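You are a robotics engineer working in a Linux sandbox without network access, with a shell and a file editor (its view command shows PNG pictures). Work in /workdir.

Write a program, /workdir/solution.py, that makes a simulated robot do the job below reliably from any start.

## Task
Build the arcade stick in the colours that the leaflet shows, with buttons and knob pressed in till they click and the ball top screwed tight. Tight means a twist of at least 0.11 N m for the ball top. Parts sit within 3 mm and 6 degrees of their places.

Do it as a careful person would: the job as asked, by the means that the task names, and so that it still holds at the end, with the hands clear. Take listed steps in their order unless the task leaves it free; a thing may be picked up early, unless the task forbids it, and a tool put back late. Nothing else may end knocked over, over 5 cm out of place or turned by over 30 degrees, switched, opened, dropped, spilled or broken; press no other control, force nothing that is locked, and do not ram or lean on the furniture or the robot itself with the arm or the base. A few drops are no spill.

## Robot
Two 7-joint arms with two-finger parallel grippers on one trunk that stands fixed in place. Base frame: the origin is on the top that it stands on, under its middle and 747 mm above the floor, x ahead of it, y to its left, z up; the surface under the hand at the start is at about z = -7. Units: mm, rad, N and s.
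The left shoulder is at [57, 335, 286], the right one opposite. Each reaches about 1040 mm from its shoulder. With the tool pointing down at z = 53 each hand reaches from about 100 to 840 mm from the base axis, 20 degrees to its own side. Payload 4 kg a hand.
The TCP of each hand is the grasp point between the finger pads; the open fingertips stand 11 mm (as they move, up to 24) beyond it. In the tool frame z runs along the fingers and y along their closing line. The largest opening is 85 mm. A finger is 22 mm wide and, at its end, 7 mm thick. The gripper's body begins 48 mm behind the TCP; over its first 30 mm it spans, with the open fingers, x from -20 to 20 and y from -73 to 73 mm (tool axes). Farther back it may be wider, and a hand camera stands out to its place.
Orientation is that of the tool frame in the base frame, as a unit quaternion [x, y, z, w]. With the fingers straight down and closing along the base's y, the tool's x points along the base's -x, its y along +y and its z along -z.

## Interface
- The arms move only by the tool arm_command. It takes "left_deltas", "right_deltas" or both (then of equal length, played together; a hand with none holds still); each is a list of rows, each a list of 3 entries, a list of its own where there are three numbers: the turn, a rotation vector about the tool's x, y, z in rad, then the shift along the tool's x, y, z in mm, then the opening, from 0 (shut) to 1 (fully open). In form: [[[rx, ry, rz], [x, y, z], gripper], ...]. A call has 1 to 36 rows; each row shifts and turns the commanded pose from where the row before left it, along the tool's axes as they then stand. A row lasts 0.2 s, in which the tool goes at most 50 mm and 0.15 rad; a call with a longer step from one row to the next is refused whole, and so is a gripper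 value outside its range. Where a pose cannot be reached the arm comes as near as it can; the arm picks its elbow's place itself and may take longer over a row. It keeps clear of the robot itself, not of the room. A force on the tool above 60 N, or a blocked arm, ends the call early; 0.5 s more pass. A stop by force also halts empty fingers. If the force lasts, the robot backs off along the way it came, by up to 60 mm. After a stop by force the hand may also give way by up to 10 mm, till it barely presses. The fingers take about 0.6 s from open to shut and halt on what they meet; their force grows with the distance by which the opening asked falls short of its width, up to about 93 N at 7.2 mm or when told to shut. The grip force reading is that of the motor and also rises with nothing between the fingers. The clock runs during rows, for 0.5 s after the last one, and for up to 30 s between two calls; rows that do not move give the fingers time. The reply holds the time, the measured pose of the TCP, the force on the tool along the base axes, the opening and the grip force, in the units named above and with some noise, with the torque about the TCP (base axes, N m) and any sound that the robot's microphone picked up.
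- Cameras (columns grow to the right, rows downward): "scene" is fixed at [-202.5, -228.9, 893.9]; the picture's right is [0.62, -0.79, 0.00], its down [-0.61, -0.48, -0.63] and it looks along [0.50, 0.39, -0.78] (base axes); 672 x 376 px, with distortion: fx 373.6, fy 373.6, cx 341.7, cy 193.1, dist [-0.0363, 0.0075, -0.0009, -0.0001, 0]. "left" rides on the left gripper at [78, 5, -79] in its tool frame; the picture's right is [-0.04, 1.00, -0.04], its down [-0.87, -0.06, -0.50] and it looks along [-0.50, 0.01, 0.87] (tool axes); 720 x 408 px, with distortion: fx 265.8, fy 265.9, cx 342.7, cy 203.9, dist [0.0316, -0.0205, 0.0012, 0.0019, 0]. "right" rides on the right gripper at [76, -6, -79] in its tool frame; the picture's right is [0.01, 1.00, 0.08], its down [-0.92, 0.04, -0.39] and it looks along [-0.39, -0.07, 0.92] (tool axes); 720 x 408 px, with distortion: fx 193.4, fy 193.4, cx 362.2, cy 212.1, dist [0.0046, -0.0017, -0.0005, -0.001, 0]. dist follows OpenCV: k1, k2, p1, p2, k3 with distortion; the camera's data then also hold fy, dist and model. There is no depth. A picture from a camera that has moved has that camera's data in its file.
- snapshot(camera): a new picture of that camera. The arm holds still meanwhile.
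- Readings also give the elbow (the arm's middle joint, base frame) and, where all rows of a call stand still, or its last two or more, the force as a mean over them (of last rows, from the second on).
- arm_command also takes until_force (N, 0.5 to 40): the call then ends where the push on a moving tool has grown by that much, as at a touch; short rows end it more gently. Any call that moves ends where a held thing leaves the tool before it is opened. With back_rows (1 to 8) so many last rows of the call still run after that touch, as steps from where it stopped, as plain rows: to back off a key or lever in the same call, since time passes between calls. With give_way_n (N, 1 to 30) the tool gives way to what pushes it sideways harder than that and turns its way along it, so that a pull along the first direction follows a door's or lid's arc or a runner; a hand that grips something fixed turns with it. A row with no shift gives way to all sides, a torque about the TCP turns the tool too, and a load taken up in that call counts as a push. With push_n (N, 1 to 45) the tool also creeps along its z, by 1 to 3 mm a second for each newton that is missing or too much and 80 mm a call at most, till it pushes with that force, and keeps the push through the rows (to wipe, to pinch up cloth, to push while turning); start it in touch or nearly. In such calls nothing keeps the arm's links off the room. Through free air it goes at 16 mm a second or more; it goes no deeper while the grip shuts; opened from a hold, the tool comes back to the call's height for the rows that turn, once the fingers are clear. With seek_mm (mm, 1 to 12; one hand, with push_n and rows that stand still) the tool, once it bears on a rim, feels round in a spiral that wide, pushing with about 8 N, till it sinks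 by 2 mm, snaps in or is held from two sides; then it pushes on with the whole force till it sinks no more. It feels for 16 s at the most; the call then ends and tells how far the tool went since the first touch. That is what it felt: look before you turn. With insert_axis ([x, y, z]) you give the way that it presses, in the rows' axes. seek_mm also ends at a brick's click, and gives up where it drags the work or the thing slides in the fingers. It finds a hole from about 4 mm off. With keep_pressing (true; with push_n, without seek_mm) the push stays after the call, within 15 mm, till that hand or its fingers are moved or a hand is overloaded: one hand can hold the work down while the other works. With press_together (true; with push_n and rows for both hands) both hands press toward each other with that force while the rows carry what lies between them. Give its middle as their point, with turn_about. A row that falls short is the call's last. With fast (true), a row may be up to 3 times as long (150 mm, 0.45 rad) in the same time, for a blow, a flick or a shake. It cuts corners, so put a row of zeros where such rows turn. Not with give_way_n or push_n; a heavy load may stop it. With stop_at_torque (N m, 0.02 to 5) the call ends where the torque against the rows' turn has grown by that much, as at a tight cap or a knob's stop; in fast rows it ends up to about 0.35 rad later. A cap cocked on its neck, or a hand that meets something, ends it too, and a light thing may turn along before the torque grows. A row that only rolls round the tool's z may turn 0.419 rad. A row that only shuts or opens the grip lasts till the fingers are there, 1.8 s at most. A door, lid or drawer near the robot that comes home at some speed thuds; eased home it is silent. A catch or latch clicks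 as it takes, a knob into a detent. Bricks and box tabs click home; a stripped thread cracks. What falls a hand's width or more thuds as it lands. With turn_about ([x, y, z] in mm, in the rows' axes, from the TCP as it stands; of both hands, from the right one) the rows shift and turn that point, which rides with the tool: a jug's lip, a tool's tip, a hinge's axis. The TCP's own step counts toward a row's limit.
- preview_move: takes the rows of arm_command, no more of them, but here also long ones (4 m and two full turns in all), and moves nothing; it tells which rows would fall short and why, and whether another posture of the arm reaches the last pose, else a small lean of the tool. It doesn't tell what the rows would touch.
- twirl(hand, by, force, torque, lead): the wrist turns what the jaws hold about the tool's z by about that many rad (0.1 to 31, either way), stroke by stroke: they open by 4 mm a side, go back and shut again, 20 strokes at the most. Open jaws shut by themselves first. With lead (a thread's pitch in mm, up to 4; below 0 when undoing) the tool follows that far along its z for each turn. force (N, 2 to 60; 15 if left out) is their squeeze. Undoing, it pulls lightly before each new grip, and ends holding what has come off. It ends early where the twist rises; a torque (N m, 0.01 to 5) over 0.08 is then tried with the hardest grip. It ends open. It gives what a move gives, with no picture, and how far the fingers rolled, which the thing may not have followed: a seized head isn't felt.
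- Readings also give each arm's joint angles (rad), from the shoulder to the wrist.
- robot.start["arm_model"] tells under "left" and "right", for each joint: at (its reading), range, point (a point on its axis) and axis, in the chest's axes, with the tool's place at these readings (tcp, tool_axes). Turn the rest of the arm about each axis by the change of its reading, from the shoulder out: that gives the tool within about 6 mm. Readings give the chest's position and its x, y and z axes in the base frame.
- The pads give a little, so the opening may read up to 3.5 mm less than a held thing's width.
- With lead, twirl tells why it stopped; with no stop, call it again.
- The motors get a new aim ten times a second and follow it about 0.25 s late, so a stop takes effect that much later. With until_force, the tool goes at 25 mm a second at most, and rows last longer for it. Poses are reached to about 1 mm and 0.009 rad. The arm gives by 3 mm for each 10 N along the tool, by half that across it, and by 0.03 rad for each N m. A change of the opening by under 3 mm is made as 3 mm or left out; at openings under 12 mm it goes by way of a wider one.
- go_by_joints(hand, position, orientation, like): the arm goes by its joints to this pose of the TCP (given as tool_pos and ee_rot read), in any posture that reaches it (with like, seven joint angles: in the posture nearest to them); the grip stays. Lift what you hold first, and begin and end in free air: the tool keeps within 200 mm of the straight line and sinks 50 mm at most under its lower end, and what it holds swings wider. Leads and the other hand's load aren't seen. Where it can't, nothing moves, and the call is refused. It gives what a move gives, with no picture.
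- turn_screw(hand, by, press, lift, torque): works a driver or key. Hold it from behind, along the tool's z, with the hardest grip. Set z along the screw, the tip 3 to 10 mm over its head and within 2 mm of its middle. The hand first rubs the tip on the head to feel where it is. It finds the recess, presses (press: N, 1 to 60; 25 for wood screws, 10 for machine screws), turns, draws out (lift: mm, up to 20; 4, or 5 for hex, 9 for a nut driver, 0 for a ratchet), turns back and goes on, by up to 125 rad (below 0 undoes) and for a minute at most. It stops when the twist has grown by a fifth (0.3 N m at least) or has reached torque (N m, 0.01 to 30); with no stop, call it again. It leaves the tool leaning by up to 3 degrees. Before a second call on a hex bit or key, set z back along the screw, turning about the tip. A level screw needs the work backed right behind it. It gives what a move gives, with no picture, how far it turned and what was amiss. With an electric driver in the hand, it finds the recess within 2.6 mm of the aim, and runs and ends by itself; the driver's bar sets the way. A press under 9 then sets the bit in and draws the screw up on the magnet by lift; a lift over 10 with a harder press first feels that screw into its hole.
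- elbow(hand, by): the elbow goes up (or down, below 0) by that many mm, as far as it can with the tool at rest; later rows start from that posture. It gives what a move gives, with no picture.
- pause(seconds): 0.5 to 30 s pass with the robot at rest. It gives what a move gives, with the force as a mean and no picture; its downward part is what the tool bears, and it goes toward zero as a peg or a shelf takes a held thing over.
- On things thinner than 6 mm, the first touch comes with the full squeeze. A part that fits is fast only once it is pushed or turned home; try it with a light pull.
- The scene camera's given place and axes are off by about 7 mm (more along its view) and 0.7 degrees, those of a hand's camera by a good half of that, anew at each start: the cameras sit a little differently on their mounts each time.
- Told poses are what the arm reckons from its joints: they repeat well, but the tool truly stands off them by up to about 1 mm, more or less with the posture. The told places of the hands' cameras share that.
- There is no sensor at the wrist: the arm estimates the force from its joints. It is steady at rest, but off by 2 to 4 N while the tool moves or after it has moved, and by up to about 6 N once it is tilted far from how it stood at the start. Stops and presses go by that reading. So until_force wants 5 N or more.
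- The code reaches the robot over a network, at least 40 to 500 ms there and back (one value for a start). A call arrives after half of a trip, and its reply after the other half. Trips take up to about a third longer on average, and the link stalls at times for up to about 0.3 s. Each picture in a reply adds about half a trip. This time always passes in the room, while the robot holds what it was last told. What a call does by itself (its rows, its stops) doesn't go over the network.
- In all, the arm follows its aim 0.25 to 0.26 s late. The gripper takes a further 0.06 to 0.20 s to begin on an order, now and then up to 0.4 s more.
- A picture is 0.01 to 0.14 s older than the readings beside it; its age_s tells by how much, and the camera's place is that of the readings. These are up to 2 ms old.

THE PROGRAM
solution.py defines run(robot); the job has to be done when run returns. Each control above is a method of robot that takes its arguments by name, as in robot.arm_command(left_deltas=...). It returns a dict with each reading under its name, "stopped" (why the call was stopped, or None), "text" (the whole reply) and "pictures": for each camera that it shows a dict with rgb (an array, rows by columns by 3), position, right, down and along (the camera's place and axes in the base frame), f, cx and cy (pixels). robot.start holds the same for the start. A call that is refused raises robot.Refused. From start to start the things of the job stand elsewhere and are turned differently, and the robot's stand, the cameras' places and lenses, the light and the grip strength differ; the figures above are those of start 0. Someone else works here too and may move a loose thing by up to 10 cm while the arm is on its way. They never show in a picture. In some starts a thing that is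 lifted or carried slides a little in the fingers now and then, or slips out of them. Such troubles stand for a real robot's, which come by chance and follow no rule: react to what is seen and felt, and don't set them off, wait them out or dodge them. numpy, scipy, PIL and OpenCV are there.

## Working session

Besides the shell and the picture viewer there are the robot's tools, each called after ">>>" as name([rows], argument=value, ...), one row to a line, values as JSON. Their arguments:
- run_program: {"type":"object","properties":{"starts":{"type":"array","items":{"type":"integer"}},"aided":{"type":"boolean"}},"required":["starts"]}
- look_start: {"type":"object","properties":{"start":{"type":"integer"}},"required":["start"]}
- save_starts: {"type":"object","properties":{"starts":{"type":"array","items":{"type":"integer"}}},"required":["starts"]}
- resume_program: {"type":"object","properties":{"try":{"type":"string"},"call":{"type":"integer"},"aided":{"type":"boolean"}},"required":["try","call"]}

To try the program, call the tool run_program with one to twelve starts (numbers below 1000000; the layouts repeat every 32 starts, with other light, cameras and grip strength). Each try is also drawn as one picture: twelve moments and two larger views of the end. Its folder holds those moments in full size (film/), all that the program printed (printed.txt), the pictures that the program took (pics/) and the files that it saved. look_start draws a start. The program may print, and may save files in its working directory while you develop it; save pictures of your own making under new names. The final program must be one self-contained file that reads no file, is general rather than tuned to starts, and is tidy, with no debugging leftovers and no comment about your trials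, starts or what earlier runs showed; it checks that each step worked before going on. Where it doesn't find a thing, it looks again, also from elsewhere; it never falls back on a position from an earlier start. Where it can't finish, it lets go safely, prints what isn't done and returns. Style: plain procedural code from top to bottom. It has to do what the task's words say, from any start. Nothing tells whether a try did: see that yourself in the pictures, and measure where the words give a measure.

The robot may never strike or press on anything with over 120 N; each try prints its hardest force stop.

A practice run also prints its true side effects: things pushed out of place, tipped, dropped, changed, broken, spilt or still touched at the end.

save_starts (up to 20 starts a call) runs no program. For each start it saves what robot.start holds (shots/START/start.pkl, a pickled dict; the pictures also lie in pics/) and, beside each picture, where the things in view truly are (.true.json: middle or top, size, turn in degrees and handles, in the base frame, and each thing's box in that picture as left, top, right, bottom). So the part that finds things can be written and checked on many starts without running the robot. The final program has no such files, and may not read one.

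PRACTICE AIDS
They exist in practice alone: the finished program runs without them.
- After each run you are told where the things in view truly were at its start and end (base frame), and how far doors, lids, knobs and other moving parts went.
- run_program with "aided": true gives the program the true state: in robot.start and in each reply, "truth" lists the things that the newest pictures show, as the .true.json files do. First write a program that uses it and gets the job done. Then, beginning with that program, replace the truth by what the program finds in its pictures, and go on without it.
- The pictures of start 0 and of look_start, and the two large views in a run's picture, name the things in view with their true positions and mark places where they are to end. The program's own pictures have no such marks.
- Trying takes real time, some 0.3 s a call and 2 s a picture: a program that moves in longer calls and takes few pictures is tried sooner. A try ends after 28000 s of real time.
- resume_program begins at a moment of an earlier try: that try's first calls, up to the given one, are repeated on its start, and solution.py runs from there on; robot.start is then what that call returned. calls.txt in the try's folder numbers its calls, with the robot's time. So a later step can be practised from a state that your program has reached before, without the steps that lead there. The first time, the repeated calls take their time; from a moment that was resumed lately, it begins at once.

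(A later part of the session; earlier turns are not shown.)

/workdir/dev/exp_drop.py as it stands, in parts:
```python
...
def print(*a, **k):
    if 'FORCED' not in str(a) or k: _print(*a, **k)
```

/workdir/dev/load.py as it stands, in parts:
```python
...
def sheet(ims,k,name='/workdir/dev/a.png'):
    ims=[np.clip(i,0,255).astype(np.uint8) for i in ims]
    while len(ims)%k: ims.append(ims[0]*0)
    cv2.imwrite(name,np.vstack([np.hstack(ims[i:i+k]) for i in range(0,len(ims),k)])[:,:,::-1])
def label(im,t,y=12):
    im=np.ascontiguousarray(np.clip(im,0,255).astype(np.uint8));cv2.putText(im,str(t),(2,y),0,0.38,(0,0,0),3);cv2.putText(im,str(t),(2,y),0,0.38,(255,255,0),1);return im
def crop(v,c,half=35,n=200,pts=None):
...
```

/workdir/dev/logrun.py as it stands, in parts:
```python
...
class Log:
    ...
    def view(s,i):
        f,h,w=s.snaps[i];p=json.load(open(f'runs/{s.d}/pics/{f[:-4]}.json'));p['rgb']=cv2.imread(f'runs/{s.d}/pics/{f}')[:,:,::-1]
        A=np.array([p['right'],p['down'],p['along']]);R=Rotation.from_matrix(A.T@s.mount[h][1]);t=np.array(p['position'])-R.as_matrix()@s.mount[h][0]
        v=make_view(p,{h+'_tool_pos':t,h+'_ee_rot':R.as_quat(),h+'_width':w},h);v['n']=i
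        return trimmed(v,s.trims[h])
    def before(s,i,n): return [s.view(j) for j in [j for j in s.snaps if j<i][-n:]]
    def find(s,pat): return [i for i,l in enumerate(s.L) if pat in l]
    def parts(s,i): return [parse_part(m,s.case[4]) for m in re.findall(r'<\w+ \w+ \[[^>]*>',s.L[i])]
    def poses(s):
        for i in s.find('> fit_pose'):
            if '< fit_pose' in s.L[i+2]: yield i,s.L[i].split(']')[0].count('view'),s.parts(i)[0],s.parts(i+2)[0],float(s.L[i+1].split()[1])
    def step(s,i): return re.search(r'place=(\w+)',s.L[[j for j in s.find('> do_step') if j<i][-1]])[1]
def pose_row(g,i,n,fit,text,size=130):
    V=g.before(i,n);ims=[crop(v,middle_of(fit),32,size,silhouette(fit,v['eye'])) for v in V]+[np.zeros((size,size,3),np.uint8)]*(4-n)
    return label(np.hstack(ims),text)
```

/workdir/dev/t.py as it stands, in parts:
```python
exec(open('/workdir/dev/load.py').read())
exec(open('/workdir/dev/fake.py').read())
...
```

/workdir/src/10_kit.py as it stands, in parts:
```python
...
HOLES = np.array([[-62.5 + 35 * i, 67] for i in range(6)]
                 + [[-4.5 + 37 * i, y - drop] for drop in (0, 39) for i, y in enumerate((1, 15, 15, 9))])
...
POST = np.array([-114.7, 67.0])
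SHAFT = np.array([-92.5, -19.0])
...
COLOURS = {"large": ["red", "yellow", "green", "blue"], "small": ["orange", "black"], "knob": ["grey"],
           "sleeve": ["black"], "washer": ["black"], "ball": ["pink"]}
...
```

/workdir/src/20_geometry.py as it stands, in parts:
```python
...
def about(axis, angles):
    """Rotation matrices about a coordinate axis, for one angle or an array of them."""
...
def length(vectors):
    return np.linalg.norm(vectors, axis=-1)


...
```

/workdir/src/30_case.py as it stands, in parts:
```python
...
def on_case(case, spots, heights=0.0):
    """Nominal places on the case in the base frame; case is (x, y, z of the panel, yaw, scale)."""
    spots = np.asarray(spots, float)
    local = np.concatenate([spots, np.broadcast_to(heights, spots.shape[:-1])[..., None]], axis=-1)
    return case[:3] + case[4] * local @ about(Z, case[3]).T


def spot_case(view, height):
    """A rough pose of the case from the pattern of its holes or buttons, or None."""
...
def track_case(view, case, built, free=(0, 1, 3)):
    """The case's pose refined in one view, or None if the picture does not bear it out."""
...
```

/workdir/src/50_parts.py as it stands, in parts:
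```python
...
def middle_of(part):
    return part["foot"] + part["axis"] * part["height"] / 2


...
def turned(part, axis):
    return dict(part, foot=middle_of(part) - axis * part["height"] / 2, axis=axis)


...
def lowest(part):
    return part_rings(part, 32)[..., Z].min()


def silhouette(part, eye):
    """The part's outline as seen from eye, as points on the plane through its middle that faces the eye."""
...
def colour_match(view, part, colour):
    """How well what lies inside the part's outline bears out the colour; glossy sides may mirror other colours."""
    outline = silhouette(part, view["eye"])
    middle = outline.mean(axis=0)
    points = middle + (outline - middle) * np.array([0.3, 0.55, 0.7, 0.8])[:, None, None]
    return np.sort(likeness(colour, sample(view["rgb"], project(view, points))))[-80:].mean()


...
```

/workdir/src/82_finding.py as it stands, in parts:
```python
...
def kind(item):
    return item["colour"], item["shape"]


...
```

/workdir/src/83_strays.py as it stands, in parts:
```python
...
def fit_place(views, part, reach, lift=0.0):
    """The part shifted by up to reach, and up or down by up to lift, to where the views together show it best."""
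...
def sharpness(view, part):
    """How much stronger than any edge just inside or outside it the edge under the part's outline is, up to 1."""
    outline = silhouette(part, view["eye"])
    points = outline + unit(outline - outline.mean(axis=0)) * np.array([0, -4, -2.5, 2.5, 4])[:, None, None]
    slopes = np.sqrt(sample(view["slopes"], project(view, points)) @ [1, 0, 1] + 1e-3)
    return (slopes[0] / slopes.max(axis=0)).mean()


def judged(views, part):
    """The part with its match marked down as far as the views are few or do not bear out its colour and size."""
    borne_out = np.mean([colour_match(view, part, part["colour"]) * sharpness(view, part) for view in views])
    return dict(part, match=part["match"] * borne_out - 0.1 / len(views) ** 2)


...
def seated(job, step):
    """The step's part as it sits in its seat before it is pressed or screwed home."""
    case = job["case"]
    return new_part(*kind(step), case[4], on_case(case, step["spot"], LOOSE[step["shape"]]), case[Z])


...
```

View /workdir/dev/a.png

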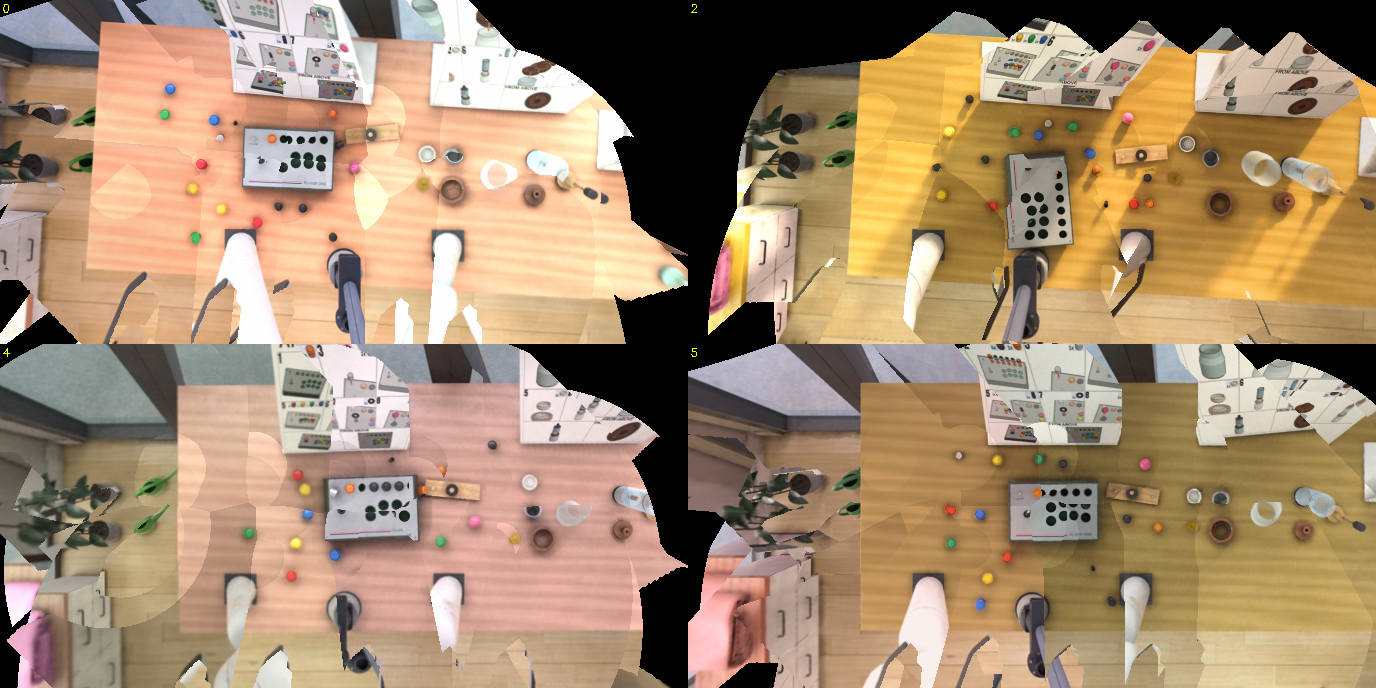

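```bash
cd /workdir && sed -n '1446,1500p' runs/016_start4/log.txt | grep -v follow_case | cut -c1-190; echo; sed -n '5264,5800p' runs/016_start5/log.txt | grep -v 'follow_case\|snap\|go_by\|suspects\|close_views\|take_stock\|fit_pose\|JUDGED\|> search' | awk '/> insert|> screw_tight/{p=1} /< insert/{p=0} p||!/#[0-9]/' | cut -c1-200 | head -80
```

```text
  < search <grey knob [210.41 -82.06 -1.76] 0.70>
  > bring {place=knob colour=grey shape=knob} [<grey knob [210.41 -82.06 -1.76] 0.70>]
    #820 go_by l  [202.2, -82.1, 127.4] F [0.1, 0.9, -1.3] w 85.2 T -0.03 t 2674.5  
    > pick {hand=left cost=1.61 pitch=0.14 heading=0.05 part=<grey knob [210.41 -82.06 -1.76] 0.70> width=22.75 shallow=0.00}
      #821 snap left
      #822 arm_c l  [197.8, -82.2, 57.2] F [-0.2, -0.8, -0.4] w 35.2 T 0.04 t 2676.5  
      #823 arm_c l {until_force=8} [198.0, -82.0, 27.6] F [1.0, -2.3, -0.3] w 35.2 T 0.14 t 2678.4  
      #824 arm_c l  [198.1, -82.2, 27.8] F [1.0, -2.2, -0.3] w 22.4 T 0.14 t 2679.7  
      #825 arm_c l  [197.7, -81.7, 128.5] F [0.5, 2.0, -2.4] w 22.4 T -0.06 t 2681.4  
    > put_in left {place=knob colour=grey shape=knob} 0.14
      #826 go_by l  [391.4, 35.7, 132.2] F [-0.2, -0.8, -1.9] w 22.4 T 0.12 t 2690.6  
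      #827 snap left
      > insert left {place=knob colour=grey shape=knob}
        #828 arm_c l {until_force=8} [394.2, 41.8, 97.9] F [-0.2, 0.8, -1.1] w 22.4 T 0.13 t 2693.1  
        #829 arm_c l {until_force=9} [393.6, 41.6, 88.5] F [-0.2, 0.6, -0.9] w 22.4 T 0.2 t 2695.7  stopped in row 8 (left hand): TOUCH
      < insert True
      #830 arm_c l  [393.6, 41.6, 88.4] F [-0.2, 0.1, -1.3] w 30.4 T 0.19 t 2696.8  
      #831 arm_c l  [393.1, 42.4, 143.6] F [0.4, -0.3, -2.2] w 30.4 T 0.06 t 2698.1  
  < bring True
  > press_home {place=knob colour=grey shape=knob}
    #832 go_by l  [391.6, 34.2, 142.3] F [0.4, 1.3, -1.5] w 30.4 T 0.18 t 2699.9  
    #833 snap left
    #834 arm_c l  [391.5, 33.6, 110.0] F [-0.9, 1.4, -1.7] w 0.0 T 0.16 t 2702.0  
    #835 arm_c l {until_force=30} [395.3, 31.6, 96.4] F [-0.8, 1.0, 0.0] w 0.0 T 0.19 t 2706.3  stopped in row 18 (left hand): TOUCH
    #836 arm_c l  [395.4, 31.5, 96.4] F [-1.0, 1.3, 3.0] w 0.0 T 0.19 t 2707.2  
    #837 arm_c l  [395.2, 31.6, 96.3] F [-0.9, 2.2, 5.1] w 0.0 T 0.19 t 2708.1  
    #838 arm_c l  [396.6, 31.1, 96.5] F [-1.0, 0.7, 9.7] w 0.0 T 0.15 t 2709.0  
    #839 arm_c l  [396.1, 31.3, 96.4] F [-0.6, 0.3, 10.9] w 0.0 T 0.12 t 2709.9  
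    #840 arm_c l  [397.2, 31.0, 96.5] F [0.0, 1.9, 14.2] w 0.0 T 0.06 t 2710.8  
    #841 arm_c l  [398.5, 30.5, 96.6] F [0.8, 2.1, 16.8] w 0.0 T 0.09 t 2711.8  
    #842 arm_c l  [399.2, 30.4, 96.7] F [1.0, 2.7, 18.7] w 0.0 T 0.1 t 2712.7  
    #843 arm_c l  [400.9, 30.0, 96.2] F [2.3, 2.2, 19.3] w 0.0 T 0.06 t 2713.6  
    #844 arm_c l  [402.3, 29.5, 96.2] F [3.4, 1.5, 20.5] w 0.0 T 0.02 t 2714.5  
    #845 arm_c l  [402.8, 29.3, 96.0] F [3.8, 2.9, 23.6] w 0.0 T 0.01 t 2715.4  
    #846 arm_c l  [402.8, 29.3, 96.0] F [3.2, 3.4, 25.7] w 0.0 T 0.01 t 2716.3  
    #847 arm_c l  [403.1, 29.1, 95.6] F [2.3, 2.4, 29.5] w 0.0 T 0.03 t 2717.3  
    #848 arm_c l  [403.3, 28.9, 95.5] F [2.0, 2.5, 31.1] w 0.0 T 0.06 t 2718.2  
    #849 arm_c l  [403.7, 28.4, 95.6] F [2.6, 3.2, 34.7] w 0.0 T 0.03 t 2719.1  
    #850 arm_c l  [404.2, 28.2, 95.5] F [2.7, 3.6, 36.0] w 0.0 T 0.02 t 2720.0  
    #851 arm_c l  [407.1, 27.1, 95.4] F [6.7, 2.2, 37.8] w 0.0 T 0.04 t 2720.9  
    #852 arm_c l  [409.0, 26.5, 94.8] F [10.2, 2.0, 37.4] w 0.0 T 0.08 t 2721.8  
    #853 arm_c l  [411.8, 25.5, 93.5] F [14.2, 0.8, 34.8] w 0.0 T 0.01 t 2722.8  
    #854 arm_c l  [391.4, 33.5, 114.4] F [-0.7, 0.7, -2.4] w 0.0 T -0.01 t 2723.9  
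    #855 arm_c l  [391.7, 33.7, 154.2] F [-1.5, -0.9, -1.1] w 85.2 T 0.07 t 2725.3  
    !! press_home Setback('the part did not click')
  > back_off 
    #856 arm_c l  [391.6, 33.8, 154.0] F [-1.5, -0.9, -1.1] w 85.2 T 0.07 t 2726.3  
    #857 arm_c l  [391.1, 33.7, 167.8] F [0.0, -0.1, -0.2] w 85.2 T 0.04 t 2727.2  
    #858 arm_c l  [391.4, 33.5, 168.1] F [0.2, 0.1, -0.2] w 85.2 T 0.03 t 2728.1  
  > search {place=knob colour=grey shape=knob}
    #859 go_by l  [446.0, 136.4, 160.4] F [-0.2, 0.6, -2.4] w 85.2 T 0.14 t 2732.5  

  < search <black washer [ 386.52 -225.42  -1.98] 0.54 tilt 11 az 59>
  > bring {place=washer colour=black shape=washer} [<black washer [ 386.52 -225.42  -1.98] 0.54 tilt 11 az 59>]
    > park left
    > pick {hand=right cost=4.28 pitch=0.28 heading=1.58 part=<black washer [ 386.52 -225.42  -1.98] 0.54 tilt 11 az 59> width=37.17 shallow=0.00}
    > put_in right {place=washer colour=black shape=washer} 0.28
      > insert right {place=washer colour=black shape=washer}
        #2809 arm_c r {until_force=8} [298.6, 26.3, 107.4] F [1.7, 3.9, -0.1] w 36.9 T -0.35 t 10610.8  
        #2810 arm_c r {until_force=9} [298.3, 26.6, 86.7] F [3.0, 2.4, 2.1] w 36.9 T -0.46 t 10614.7  stopped in row 14 (right hand): TOUCH
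        #2811 arm_c r {push_n=8 seek_mm=3 insert_axis=[-0.27, 0.00, 0.96]} [297.2, 27.3, 67.4] F [4.1, 4.7, 1.8] w 36.9 T -0.58 t 10621.8  stopped in row 1 (right hand): it sank and bears again, or is
      < insert True
  < bring True
  > check_seated {place=washer colour=black shape=washer}
> do_step {place=ball colour=pink shape=ball}
  > bring {place=ball colour=pink shape=ball} [<pink ball [ 466.85 -361.72  -6.8 ] 0.91>]
    > pick {hand=right cost=0.33 pitch=0.00 heading=-0.78 part=<pink ball [ 466.85 -361.72  -6.8 ] 0.91> width=34.12 shallow=0.00}
    !! bring Setback('FORCED DROP')
  > back_off 
  < search <pink ball [ 451.47 -339.6  15.45] 0.92 tilt 107 az 156>
  > bring {place=ball colour=pink shape=ball} [<pink ball [ 451.47 -339.6  15.45] 0.92 tilt 107 az 156>]
    > park right
    > pick {hand=left cost=0.74 pitch=-0.42 heading=2.72 part=<pink ball [ 451.47 -339.6  15.45] 0.92 tilt 107 az 156> width=34.12 shallow=0.00}
  < bring False
  > back_off 
    > set_down left
  < search <pink ball [316.7 181.82  3.47] 0.89 tilt 64 az 79>
  > bring {place=ball colour=pink shape=ball} [<pink ball [316.7 181.82  3.47] 0.89 tilt 64 az 79>]
    > park left
    > pick {hand=right cost=0.63 pitch=-0.14 heading=1.38 part=<pink ball [316.7 181.82  3.47] 0.89 tilt 64 az 79> width=34.12 shallow=0.00}
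  < bring False
  > back_off 
    > set_down right
  < search <pink ball [ 92.31 149.75 17.11] 0.86 tilt 111 az -24>
  > bring {place=ball colour=pink shape=ball} [<pink ball [ 92.31 149.75 17.11] 0.86 tilt 111 az -24>]
    > pick {hand=right cost=0.23 pitch=-0.42 heading=-0.42 part=<pink ball [ 92.31 149.75 17.11] 0.86 tilt 111 az -24> width=34.12 shallow=0.00}
  < bring False
  > back_off 
    > set_down right
  < search <pink ball [182.7 200.79 21.94] 0.85 tilt 134 az 34>
  > bring {place=ball colour=pink shape=ball} [<pink ball [182.7 200.79 21.94] 0.85 tilt 134 az 34>]
    > pick {hand=right cost=0.10 pitch=-0.42 heading=0.61 part=<pink ball [182.7 200.79 21.94] 0.85 tilt 134 az 34> width=34.12 shallow=0.00}
  < bring False
  > back_off 
    > set_down right
  < search <pink ball [ 67.66 142.99 -5.87] 0.92>
  > bring {place=ball colour=pink shape=ball} [<pink ball [ 67.66 142.99 -5.87] 0.92>]
    > pick {hand=right cost=0.38 pitch=0.00 heading=2.63 part=<pink ball [ 67.66 142.99 -5.87] 0.92> width=34.12 shallow=0.00}
    > put_in right {place=ball colour=pink shape=ball} 0.00
      > insert right {place=ball colour=pink shape=ball}
        #2976 arm_c r {until_force=8} [300.2, 24.7, 122.3] F [5.0, 2.5, 1.1] w 33.6 T -0.31 t 11207.2  
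        #2977 arm_c r {until_force=9} [300.0, 24.3, 117.4] F [4.1, 1.7, 1.1] w 33.6 T -0.36 t 11209.5  stopped in row 7 (right hand): TOUCH
        #2978 arm_c r {push_n=8 seek_mm=3 insert_axis=[0.00, -0.00, 1.00]} [300.1, 21.6, 117.2] F [5.0, 1.8, 9.6] w 33.6 T -0.21 t 11227.1  
      < insert False
      > insert right {place=ball colour=pink shape=ball}
        #2982 arm_c r {until_force=8} [300.4, 23.7, 120.9] F [4.0, 2.5, -1.5] w 33.6 T -0.22 t 11232.2  
        #2983 arm_c r {until_force=9} [300.4, 25.2, 117.1] F [2.3, 1.7, 0.3] w 33.6 T -0.16 t 11234.5  stopped in row 6 (right hand): TOUCH
        #2984 arm_c r {push_n=8 seek_mm=3 insert_axis=[0.00, -0.00, 1.00]} [302.3, 22.8, 117.0] F [3.5, 1.8, 5.6] w 33.6 T -0.4 t 11252.1  
      < insert False
      > insert right {place=ball colour=pink shape=ball}
        #2988 arm_c r {until_force=8} [299.4, 23.7, 121.8] F [4.1, 2.8, 1.9] w 33.6 T 0.04 t 11257.2  
        #2989 arm_c r {until_force=9} [300.3, 24.9, 117.2] F [4.3, 1.6, 3.6] w 33.6 T -0.41 t 11259.6  stopped in row 7 (right hand): TOUCH
        #2990 arm_c r {push_n=8 seek_mm=3 insert_axis=[0.00, -0.00, 1.00]} [302.6, 22.9, 116.8] F [4.4, 5.5, 7.2] w 33.6 T -0.11 t 11277.2  
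      < insert False
      !! put_in Setback('the part did not go into its seat')
    !! bring Setback('the part did not go into its seat')
  > back_off 
    > set_down right
  < search <pink ball [248.77 221.08 -6.93] 0.89>
  > bring {place=ball colour=pink shape=ball} [<pink ball [248.77 221.08 -6.93] 0.89>]
    > pick {hand=right cost=0.26 pitch=0.00 heading=1.33 part=<pink ball [248.77 221.08 -6.93] 0.89> width=34.12 shallow=0.00}
    > put_in right {place=ball colour=pink shape=ball} 0.00
      > insert right {place=ball colour=pink shape=ball}
        #3022 arm_c r {until_force=8} [299.7, 24.7, 120.9] F [2.4, 2.8, 1.2] w 33.6 T -0.17 t 11397.0  
        #3023 arm_c r {until_force=9} [300.3, 24.2, 110.9] F [2.4, 4.0, 5.3] w 33.6 T -0.29 t 11399.2  
      < insert True
  < bring True
  > check_seated {place=ball colour=pink shape=ball}
  > screw_tight {place=ball colour=pink shape=ball}
    #3032 arm_c r {until_force=8} [299.6, 24.4, 110.8] F [3.4, 3.1, -0.1] w 50.4 T -0.24 t 11421.5  
    #3033 twirl r {by=20 force=20 torque=0.08 lead=1.00} [299.8, 24.1, 108.7] F [3.3, 3.7, 1.8] w 50.4 T -0.3 t 11487.3  
    #3034 twirl r {by=20 force=20 torque=0.08 lead=1.00} [299.4, 26.5, 109.1] F [2.9, 1.0, 0.1] w 50.1 T -0.3 t 11548.5  
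```

```bash
cd /workdir && cat > /tmp/a.py <<'E'
exec(open('/workdir/dev/load.py').read());exec(open('/workdir/dev/logrun.py').read())
G={st:Log(f'016_start{st}') for st in (2,4,5)}
rows=[]
g=G[5]
for i,n,sus,fit,j in g.poses():
    if i<180 or i>5264:
        V=g.before(i,n);rows.append(label(np.hstack([crop(v,middle_of(fit),32,150,np.vstack([silhouette(fit,v['eye']),fit['foot']])) for v in V]+[np.zeros((150,150,3),np.uint8)]*(4-n)),f'5:{i} {j} t{np.degrees(np.arccos(fit["axis"][2])):.0f}'))
for st,g in G.items():
    for i in g.find('> check_seated'):
        V=[g.view(j) for j in [j for j in g.snaps if j>i][:2]];sh=g.step(i);case=g.case
        r=spot_case(V[0],case[2]);c=track_case(V[0],case,range(14))
        if c is None and r is not None:c=track_case(V[0],np.r_[r[:4],case[4]],range(14))
        case=c if c is not None else case
        p=fit_place(V,seated({'case':case},{'colour':COLOURS[sh][0],'shape':sh,'spot':SHAFT}),2.5,2)
        print(st,i,sh,c is not None,'%.2f %.2f'%(p['match'],judged(V,p)['match']),[(round(colour_match(v,p,p['colour']),2),round(sharpness(v,p),2)) for v in V],[l.split()[-1] for l in g.L[i:i+14] if '< follow' in l])
        rows.append(label(np.hstack([crop(v,middle_of(p),h,150,silhouette(p,v['eye'])) for h in (32,120) for v in V]),f'{st}:{i} {sh}'))
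g=G[4];J=[j for j in g.snaps if j>1445][:4];rows.append(np.hstack([crop(g.view(J[0]),g.parts(1445)[0]['foot'],50,150)]+[crop(g.view(j),on_case(g.case,POST,25),50,150) for j in J[1:]]))
sheet(rows,2)
E
python3 /tmp/a.py
```

```text
2 3104 sleeve True 0.44 0.21 [(np.float64(1.0), np.float64(0.5)), (np.float64(1.0), np.float64(0.57))] ['True', 'True']
4 5095 sleeve True 0.52 0.31 [(np.float64(1.0), np.float64(0.71)), (np.float64(1.0), np.float64(0.59))] ['True', 'True']
4 5376 sleeve True 0.46 0.23 [(np.float64(1.0), np.float64(0.49)), (np.float64(1.0), np.float64(0.62))] ['True', 'True']
4 5641 sleeve True 0.46 0.23 [(np.float64(1.0), np.float64(0.46)), (np.float64(1.0), np.float64(0.62))] ['True', 'True']
4 5924 sleeve True 0.50 0.29 [(np.float64(1.0), np.float64(0.66)), (np.float64(1.0), np.float64(0.6))] ['True', 'True']
4 6214 sleeve True 0.50 0.28 [(np.float64(1.0), np.float64(0.6)), (np.float64(1.0), np.float64(0.62))] ['True', 'True']
5 3333 sleeve True 0.50 0.26 [(np.float64(1.0), np.float64(0.53)), (np.float64(1.0), np.float64(0.61))] ['True', 'True']
5 5291 washer True 0.78 0.70 [(np.float64(1.0), np.float64(0.94)), (np.float64(1.0), np.float64(0.92))] ['True', 'True']
5 5658 ball True 0.92 0.85 [(np.float64(1.0), np.float64(0.93)), (np.float64(1.0), np.float64(0.97))] ['True', 'True', 'True']
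```

View /workdir/dev/a.png

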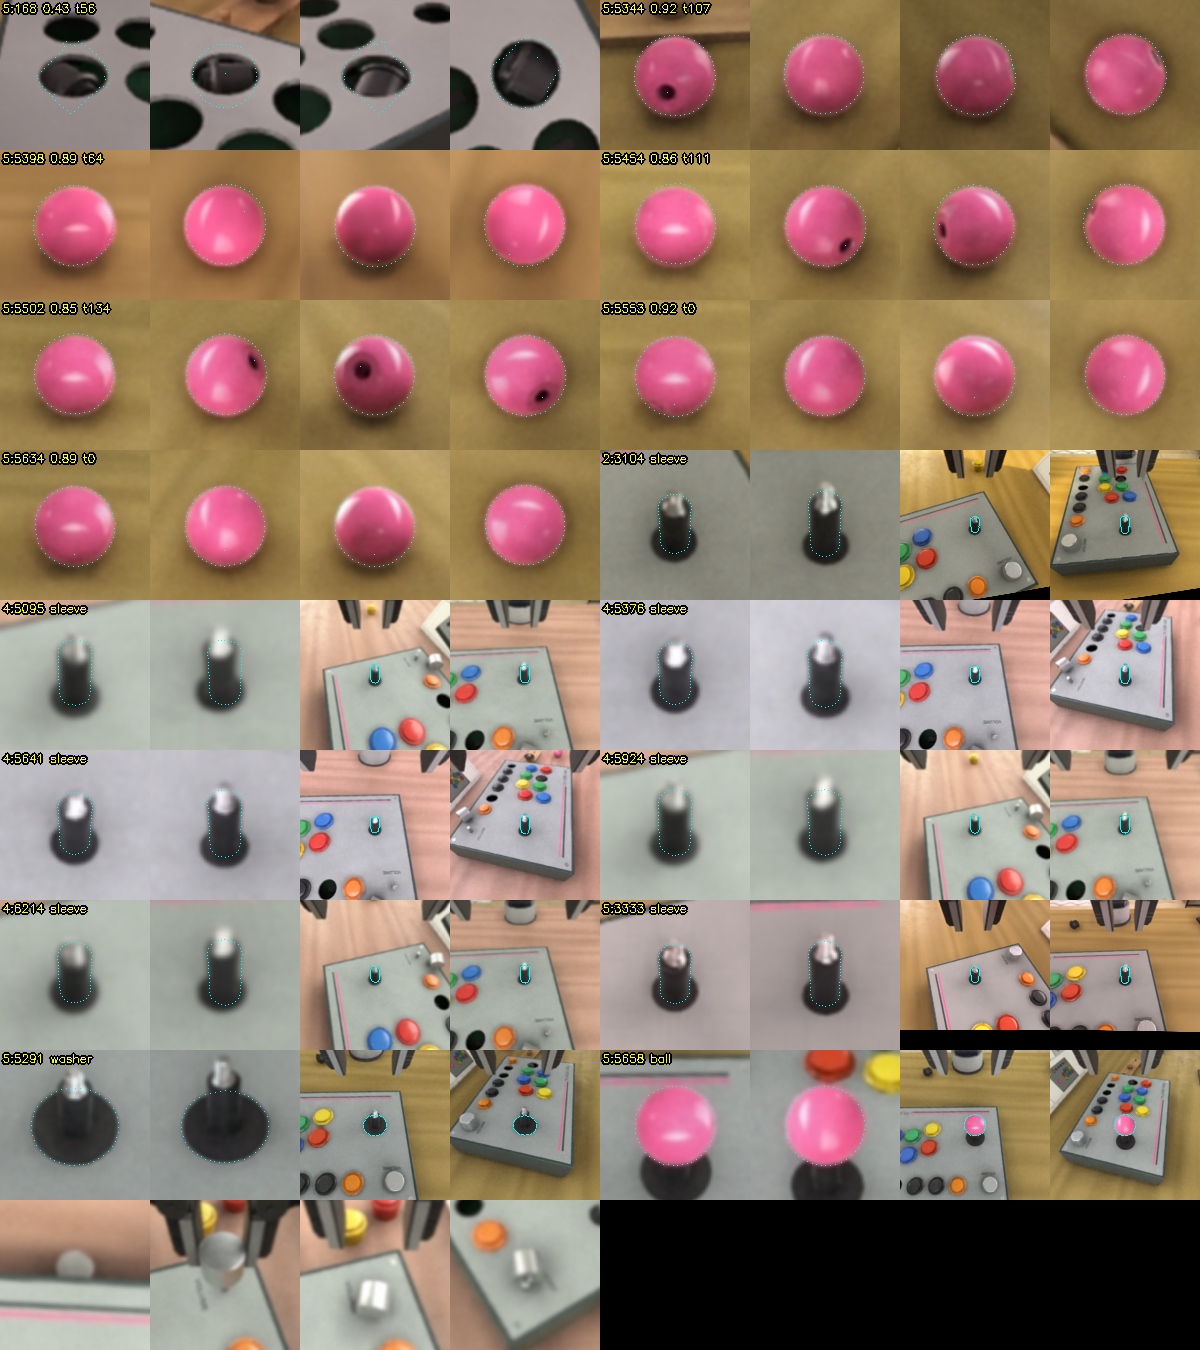

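```bash
cd /workdir && cat > /tmp/a.py <<'E'
exec(open('/workdir/dev/load.py').read());exec(open('/workdir/dev/logrun.py').read())
G={st:Log(f'016_start{st}') for st in (0,2,3,4,5,6)}
import collections
R=collections.defaultdict(list);rows=[]
for st,g in G.items():
    seen=[]
    for i,n,sus,fit,j in g.poses():
        hole=length((on_case(g.case,HOLES)-middle_of(fit))[:,:2]).min()<12 and lowest(fit)<g.case[2]-8
        if any(length(middle_of(fit)-m)<8 and k==kind(fit) for m,k in seen): continue
        seen.append((middle_of(fit),kind(fit)))
        if not hole:
            R[fit['shape']+fit['colour'][:3]*(fit['shape']=='small')].append((j,sus['match']))
            if 0.25<j<0.6: rows.append(pose_row(g,i,n,fit,f'{st}:{i} {fit["colour"]} {fit["shape"]} {j} s{sus["match"]}',100))
for k,v in R.items(): print(k,' '.join('%d/%d'%(100*a,100*b) for a,b in sorted(v,reverse=True)))
sheet(rows,3)
E
python3 /tmp/a.py; sed -n '5680,5760p' runs/016_start5/log.txt | cut -c1-260 | grep -v follow
```

```text
smallbla 96/97 94/96 94/95 91/96 91/75 87/87 87/44 86/91 85/74 79/51 78/61 69/71 61/55 57/47 52/48 50/36 41/32 36/43 32/46 31/45 27/26 26/28 26/23 23/28 23/22 18/23 15/26 15/20 13/23 12/44 12/24 11/22 10/28 10/24 9/21 4/43 4/33 4/31 3/41 3/33 3/21 2/28 2/26 2/26 2/24 1/30 1/28 0/82 0/54 0/20 -1/27
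smallora 71/64 67/32 60/54 53/37 27/24 21/38 20/28 16/26 14/22 14/20 11/28 11/28 8/21 6/28 4/31
knob 75/52 70/54 64/59 63/56 59/60 33/26 32/37 32/26 28/42 28/32 25/25 25/20 22/31 21/21 20/38 18/28 17/34 15/36 15/35 14/37 14/32 13/35 12/28 12/28 9/39 9/35 8/26 7/45 7/32 6/28 5/37 4/42 3/40 3/37 3/27 2/43 2/38 2/33 0/30 -2/33
large 91/91 89/89 86/85 85/79 84/85 84/71 82/82 82/77 81/78 81/78 80/83 80/82 80/56 79/80 79/75 79/73 79/73 78/79 78/64 78/54 78/48 77/77 77/73 76/81 75/72 75/69 75/55 70/70 70/56 68/57 68/54 67/59 66/56 63/62
sleeve 85/84 82/90 77/92 77/81 46/33 42/50 38/36 38/33 38/28 37/42 36/50 35/36 35/31 35/28 35/27 34/35 34/31 33/49 33/43 33/40 33/34 33/32 33/28 32/32 32/30 31/33 28/28 28/31 27/36 26/27 26/26 23/28 23/27 22/33 22/31 22/28 19/28 18/37 15/32 14/41 13/44 12/42 12/34 11/39 11/32 7/47 6/48 6/47 4/47 3/48 3/44 2/49 2/43 2/43 1/47 1/44 1/43 0/60 -1/56 -1/55
washer 54/54
ball 92/93 92/93 89/95 89/95 86/92 85/87
      #3038 arm_c r  [299.4, 26.2, 109.3] F [4.5, 1.7, 0.2] w 33.6 T -0.17 t 11576.6  
      #3039 arm_c r  [299.4, 26.2, 109.3] F [2.9, 2.0, -0.3] w 33.6 T -0.5 t 11577.8  
      #3040 arm_c r  [299.4, 26.2, 109.3] F [3.1, 2.1, -0.4] w 33.6 T -0.26 t 11579.0  
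      #3041 arm_c r  [299.4, 26.2, 109.3] F [3.1, 0.6, -0.5] w 33.6 T -0.24 t 11580.2  
      #3042 arm_c r  [299.4, 26.2, 109.3] F [4.3, 0.5, -0.8] w 33.6 T -0.29 t 11581.4  
      #3043 arm_c r  [299.4, 26.2, 109.3] F [4.6, 0.8, 0.4] w 33.6 T -0.18 t 11582.8  
      #3044 arm_c r  [299.4, 26.2, 109.3] F [4.2, 1.7, 0.7] w 33.6 T -0.14 t 11584.0  
      #3045 arm_c r  [299.4, 26.2, 109.3] F [4.0, 2.5, 0.6] w 33.6 T -0.13 t 11585.1  
      #3046 arm_c r  [299.4, 26.2, 109.3] F [4.0, 1.8, 1.1] w 33.6 T -0.21 t 11586.3  
      #3047 arm_c r  [299.5, 26.3, 109.3] F [5.1, 1.6, 1.1] w 33.6 T 0.17 t 11587.6  
      #3048 arm_c r  [299.5, 26.4, 109.3] F [5.5, 1.7, 1.0] w 33.6 T 0.35 t 11588.8  
      #3049 arm_c r  [299.4, 26.4, 109.2] F [4.2, 2.0, 1.5] w 51.9 T -0.29 t 11590.3  
    < twists_tight False
    #3050 twirl r {by=20 force=20 torque=0.08 lead=1.00} [299.8, 26.6, 109.3] F [3.6, 1.9, 1.1] w 49.2 T -0.15 t 11602.3  the twist at the wrist rose to the torque asked for
    > twists_tight right
      #3051 arm_c r  [299.8, 26.7, 109.3] F [2.2, 4.7, 0.2] w 49.2 T -0.26 t 11603.7  
      #3052 arm_c r  [299.8, 26.8, 109.4] F [2.4, 4.7, 0.4] w 33.3 T -0.33 t 11605.8  
      #3053 arm_c r  [299.8, 26.8, 109.4] F [1.9, 4.8, 0.6] w 33.3 T -0.25 t 11607.1  
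      #3054 arm_c r  [299.8, 26.8, 109.4] F [2.4, 4.1, 0.7] w 33.3 T 0.15 t 11608.3  
      #3055 arm_c r  [300.1, 26.6, 109.4] F [5.3, 4.4, 2.0] w 33.3 T 0.25 t 11609.5  
      #3056 arm_c r  [300.0, 26.6, 109.4] F [4.9, 2.8, 1.6] w 33.3 T 0.28 t 11610.6  
      #3057 arm_c r  [300.1, 26.5, 109.4] F [4.1, 2.8, 2.4] w 33.3 T 0.06 t 11611.9  
      #3058 arm_c r  [300.4, 26.6, 109.4] F [4.3, 3.0, 2.6] w 33.3 T 0.38 t 11613.1  
      #3059 arm_c r  [299.5, 26.1, 109.6] F [3.2, 2.5, 1.8] w 33.3 T 0.07 t 11614.4  
      #3060 arm_c r  [300.7, 26.7, 109.4] F [5.9, 3.8, 0.9] w 33.3 T 0.27 t 11615.6  
      #3061 arm_c r  [300.4, 26.6, 109.4] F [6.9, 3.0, 0.1] w 33.3 T 0.32 t 11616.8  
      #3062 arm_c r  [299.2, 26.0, 109.5] F [3.6, 1.8, 0.3] w 33.3 T -0.02 t 11618.0  
      #3063 arm_c r  [300.4, 26.5, 109.2] F [4.6, 1.4, 0.6] w 33.3 T 0.27 t 11619.2  
      #3064 arm_c r  [299.6, 26.6, 109.5] F [2.8, 3.0, 0.9] w 51.9 T -0.41 t 11620.8  
    < twists_tight False
    #3065 twirl r {by=20 force=20 torque=0.08 lead=1.00} [299.8, 26.5, 109.4] F [3.3, 3.5, 1.7] w 50.1 T -0.37 t 11632.9  the twist at the wrist rose to the torque asked for
    > twists_tight right
      #3066 arm_c r  [299.6, 26.7, 109.5] F [3.7, 2.0, 0.4] w 50.1 T -0.19 t 11634.4  
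      #3067 arm_c r  [299.7, 26.5, 109.5] F [4.0, 1.8, 0.7] w 33.6 T -0.24 t 11635.8  
      #3068 arm_c r  [299.7, 26.5, 109.5] F [4.0, 1.5, 0.2] w 33.6 T -0.24 t 11637.0  
      #3069 arm_c r  [299.8, 26.5, 109.5] F [5.1, 0.9, 0.3] w 33.6 T 0.34 t 11638.2  
      #3070 arm_c r  [299.9, 26.3, 109.5] F [5.0, 0.9, 0.5] w 33.6 T 0.17 t 11639.5  
      #3071 arm_c r  [300.0, 26.3, 109.5] F [6.3, 1.6, -0.1] w 33.6 T 0.35 t 11640.8  
      #3072 arm_c r  [300.1, 26.3, 109.5] F [5.4, 2.4, 1.0] w 33.6 T 0.25 t 11642.0  
      #3073 arm_c r  [300.4, 26.4, 109.7] F [5.4, 2.1, 1.8] w 33.6 T 0.44 t 11643.3  
      #3074 arm_c r  [299.7, 26.4, 109.5] F [4.5, 2.7, 0.9] w 33.6 T 0.07 t 11644.5  
      #3075 arm_c r  [300.1, 26.3, 109.5] F [5.1, 2.9, 0.4] w 33.6 T 0.53 t 11645.8  
      #3076 arm_c r  [299.9, 26.4, 109.5] F [4.2, 3.3, 1.6] w 33.6 T -0.13 t 11646.9  
      #3077 arm_c r  [300.2, 26.3, 109.4] F [4.8, 3.3, 1.4] w 33.6 T 0.26 t 11648.1  
      #3078 arm_c r  [299.2, 26.2, 109.5] F [3.9, 1.1, 1.4] w 33.6 T 0.1 t 11649.5  
      #3079 arm_c r  [299.7, 27.0, 109.3] F [3.5, 3.8, 0.4] w 51.9 T -0.23 t 11651.1  
    < twists_tight False
    #3080 twirl r {by=20 force=20 torque=0.08 lead=1.00} [299.8, 26.8, 109.5] F [4.7, 1.3, 0.3] w 50.1 T -0.27 t 11662.9  the twist at the wrist rose to the torque asked for
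    > twists_tight right
      #3081 arm_c r  [299.5, 26.9, 109.6] F [4.2, 3.6, 0.5] w 50.1 T -0.4 t 11664.3  
      #3082 arm_c r  [299.5, 26.9, 109.6] F [4.1, 3.5, 0.7] w 33.6 T -0.39 t 11666.3  
      #3083 arm_c r  [299.5, 26.9, 109.6] F [4.0, 3.8, 1.1] w 33.6 T -0.02 t 11667.5  
      #3084 arm_c r  [299.5, 26.9, 109.6] F [4.0, 3.6, 1.1] w 33.6 T 0.4 t 11668.7  
      #3085 arm_c r  [299.6, 27.0, 109.7] F [4.0, 4.6, 2.1] w 33.6 T 0.25 t 11669.9  
      #3086 arm_c r  [299.6, 27.0, 109.7] F [3.3, 4.5, 0.5] w 33.6 T 0.27 t 11671.2  
      #3087 arm_c r  [299.8, 27.1, 109.7] F [4.6, 4.7, 1.1] w 33.3 T 0.38 t 11672.4  
      #3088 arm_c r  [299.9, 27.1, 109.7] F [3.9, 4.1, 1.9] w 33.3 T 0.41 t 11673.6  
      #3089 arm_c r  [299.8, 27.1, 109.6] F [2.6, 4.3, 1.8] w 51.9 T -0.33 t 11675.1  
    < twists_tight True
    #3090 arm_c r  [300.1, 26.9, 179.9] F [3.2, 2.7, -0.3] w 51.9 T -0.33 t 11676.7  
> back_off 
  #3091 arm_c r  [300.1, 26.7, 180.0] F [3.1, 2.6, -0.4] w 63.9 T -0.35 t 11678.1  
  #3092 arm_c r  [300.1, 26.7, 180.0] F [3.1, 2.7, -0.4] w 63.9 T -0.34 t 11679.4  
  #3093 arm_c r  [300.1, 26.7, 180.0] F [3.2, 2.7, -0.4] w 85.2 T -0.34 t 11681.0  
> park right
  #3094 go_by r  [434.6, -446.3, 272.7] F [2.4, 2.5, -1.2] w 85.2 T -0.36 t 11685.5  
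  #3095 go_by r  [59.7, -662.5, 356.4] F [3.3, 2.5, 0.2] w 85.2 T -0.34 t 11689.7  
real 12348.88748717308 cpu 3306.296386576
```

View /workdir/dev/a.png

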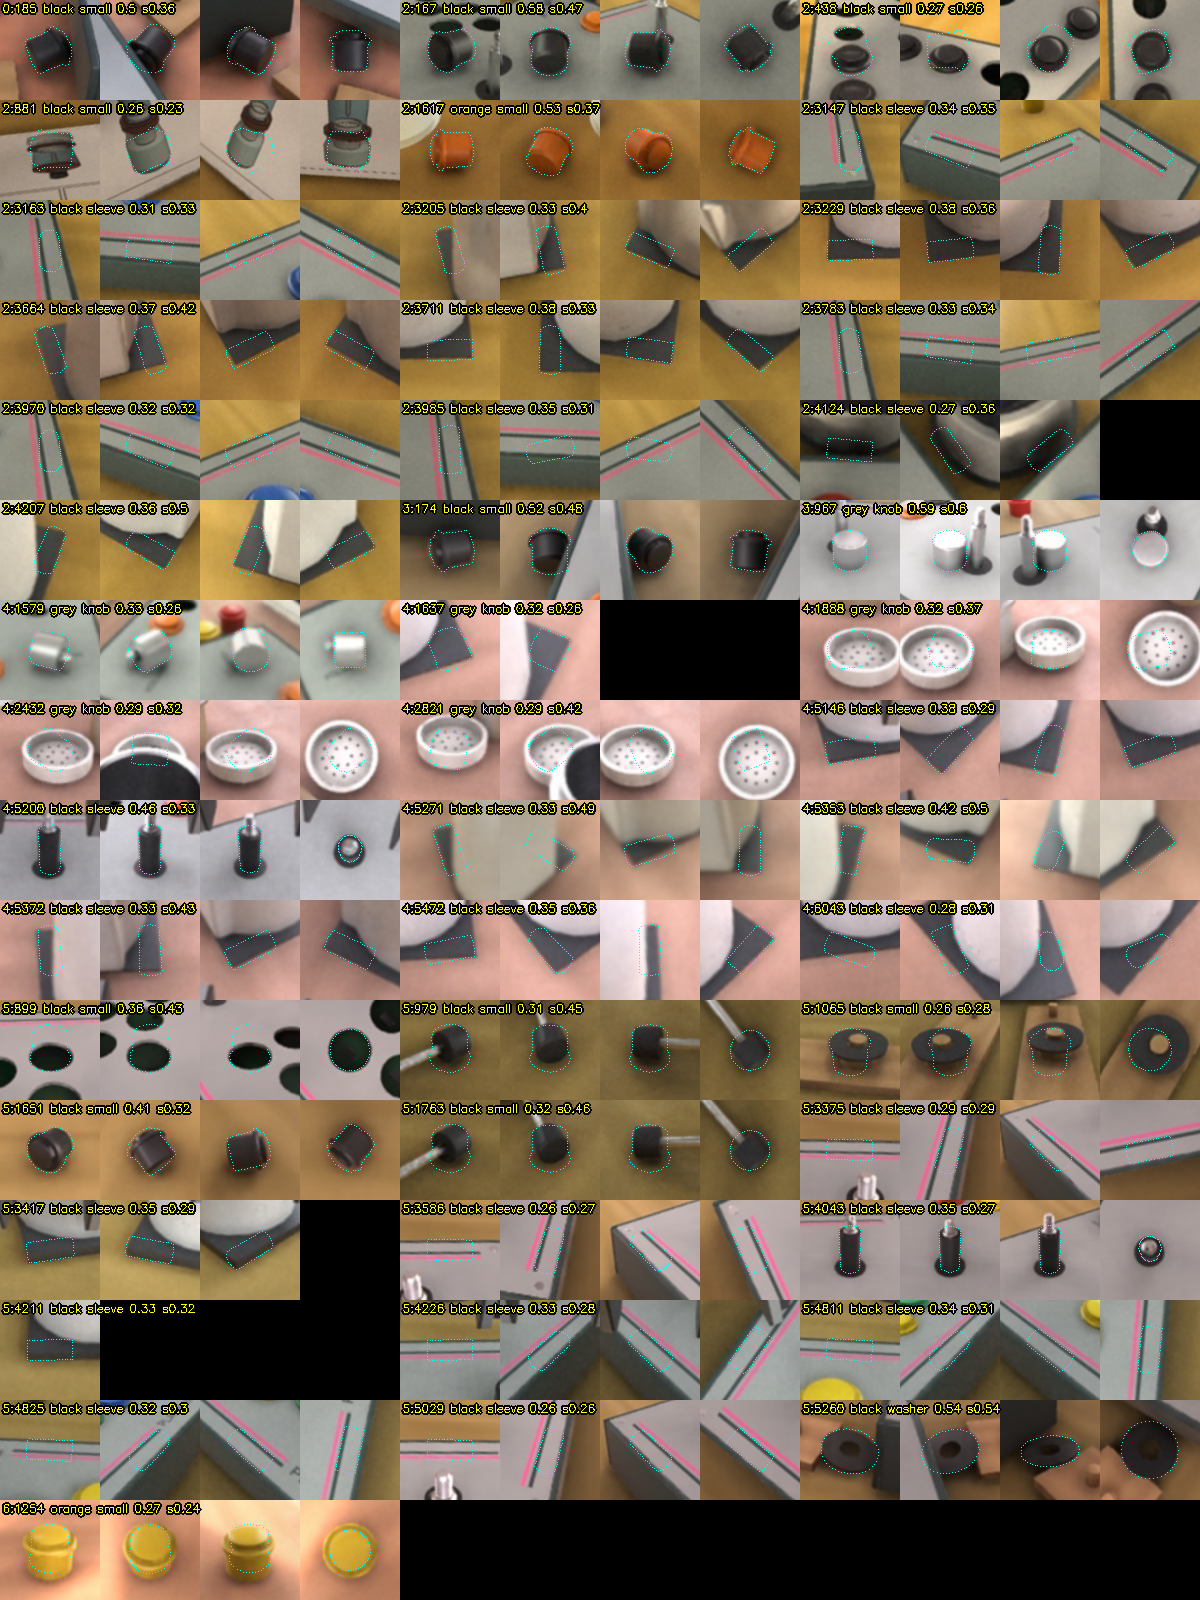

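```bash
cd /workdir && cat > /tmp/a.py <<'E'
exec(open('/workdir/dev/load.py').read());exec(open('/workdir/dev/logrun.py').read())
G={st:Log(f'016_start{st}') for st in (0,2,3,4,5,6)}
rows=[]
for shape in ('small','large'):
  S=[]
  for st,g in G.items():
    seen=[]
    for i,n,sus,fit,j in g.poses():
        if fit['shape']==shape and j>0.4 and abs(fit['axis'][2])<.2 and n==4 and lowest(fit)<g.table+5 and not any(length(middle_of(fit)-m)<8 for m in seen):
            seen.append(middle_of(fit));S.append((g.before(i,n),fit,st,i,j))
  S=S[:7];print([(s[2:]) for s in S])
  def prof(x): r0,r1,h1,r2,h2,r3,h3,h4=x;return [(r0,0),(r1,h1),(r2,h1),(r2,(h1+h2)/2),(r2-1,h2),(r3,h2),(r3,h3),(r3/2,h4)]
  x=np.array([11.3,11.5,18,13.5,20.5,9.5,23.5,25] if shape=='small' else [14.3,14.5,20,16.5,23,12.5,26.5,28])
  def ev(x,keep=False):
    out=[]
    for k,(V,f,*r) in enumerate(S):
        P=np.array(prof(x))*f['scale'];f=fit_place(V,dict(f,profile=P,height=P[-1,1]),.8,.6)
        if keep: f=max((fit_place(V,turned(f,about(Z,a)@f['axis']),.8,.6) for a in (-.06,0,.06)),key=lambda f:f['strength']);S[k]=(V,f,*r)
        out.append(f['strength'])
    return np.mean(out)
  for it in range(5):
    b=ev(x,True)
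    for k in range(8):
        for d in (.5,-.5):
            y=x.copy();y[k]+=d
            e=ev(y)
            if e>b: x,b=y,e;break
  print(shape,x,b,[round(judged(V,f)['match'],2) for V,f,*r in S])
  for V,f,*r in S[:3]: rows.append(np.hstack([crop(v,middle_of(f),24,220,silhouette(f,v['eye'])) for v in V]))
sheet(rows,1)
E
time python3 /tmp/a.py
```

```text
[(0, 185, 0.5), (2, 1617, 0.53), (3, 174, 0.52), (3, 223, 0.78), (4, 763, 0.85), (5, 1651, 0.41), (6, 167, 0.61)]
small [10.8 11.5 16.5 13.5 19.5  9.  23.  23.5] 4.338591410029698 [np.float64(0.58), np.float64(0.59), np.float64(0.66), np.float64(0.88), np.float64(0.93), np.float64(0.77), np.float64(0.69)]
[(3, 1092, 0.78), (3, 1144, 0.75), (4, 3959, 0.7), (4, 4634, 0.8), (5, 2841, 0.78), (5, 3093, 0.79)]
large [14.3 15.  19.5 16.5 22.5 12.  26.  27. ] 4.505433196742452 [np.float64(0.82), np.float64(0.84), np.float64(0.77), np.float64(0.82), np.float64(0.79), np.float64(0.84)]
real	0m31.082s
user	0m30.116s
sys	0m1.611s
```

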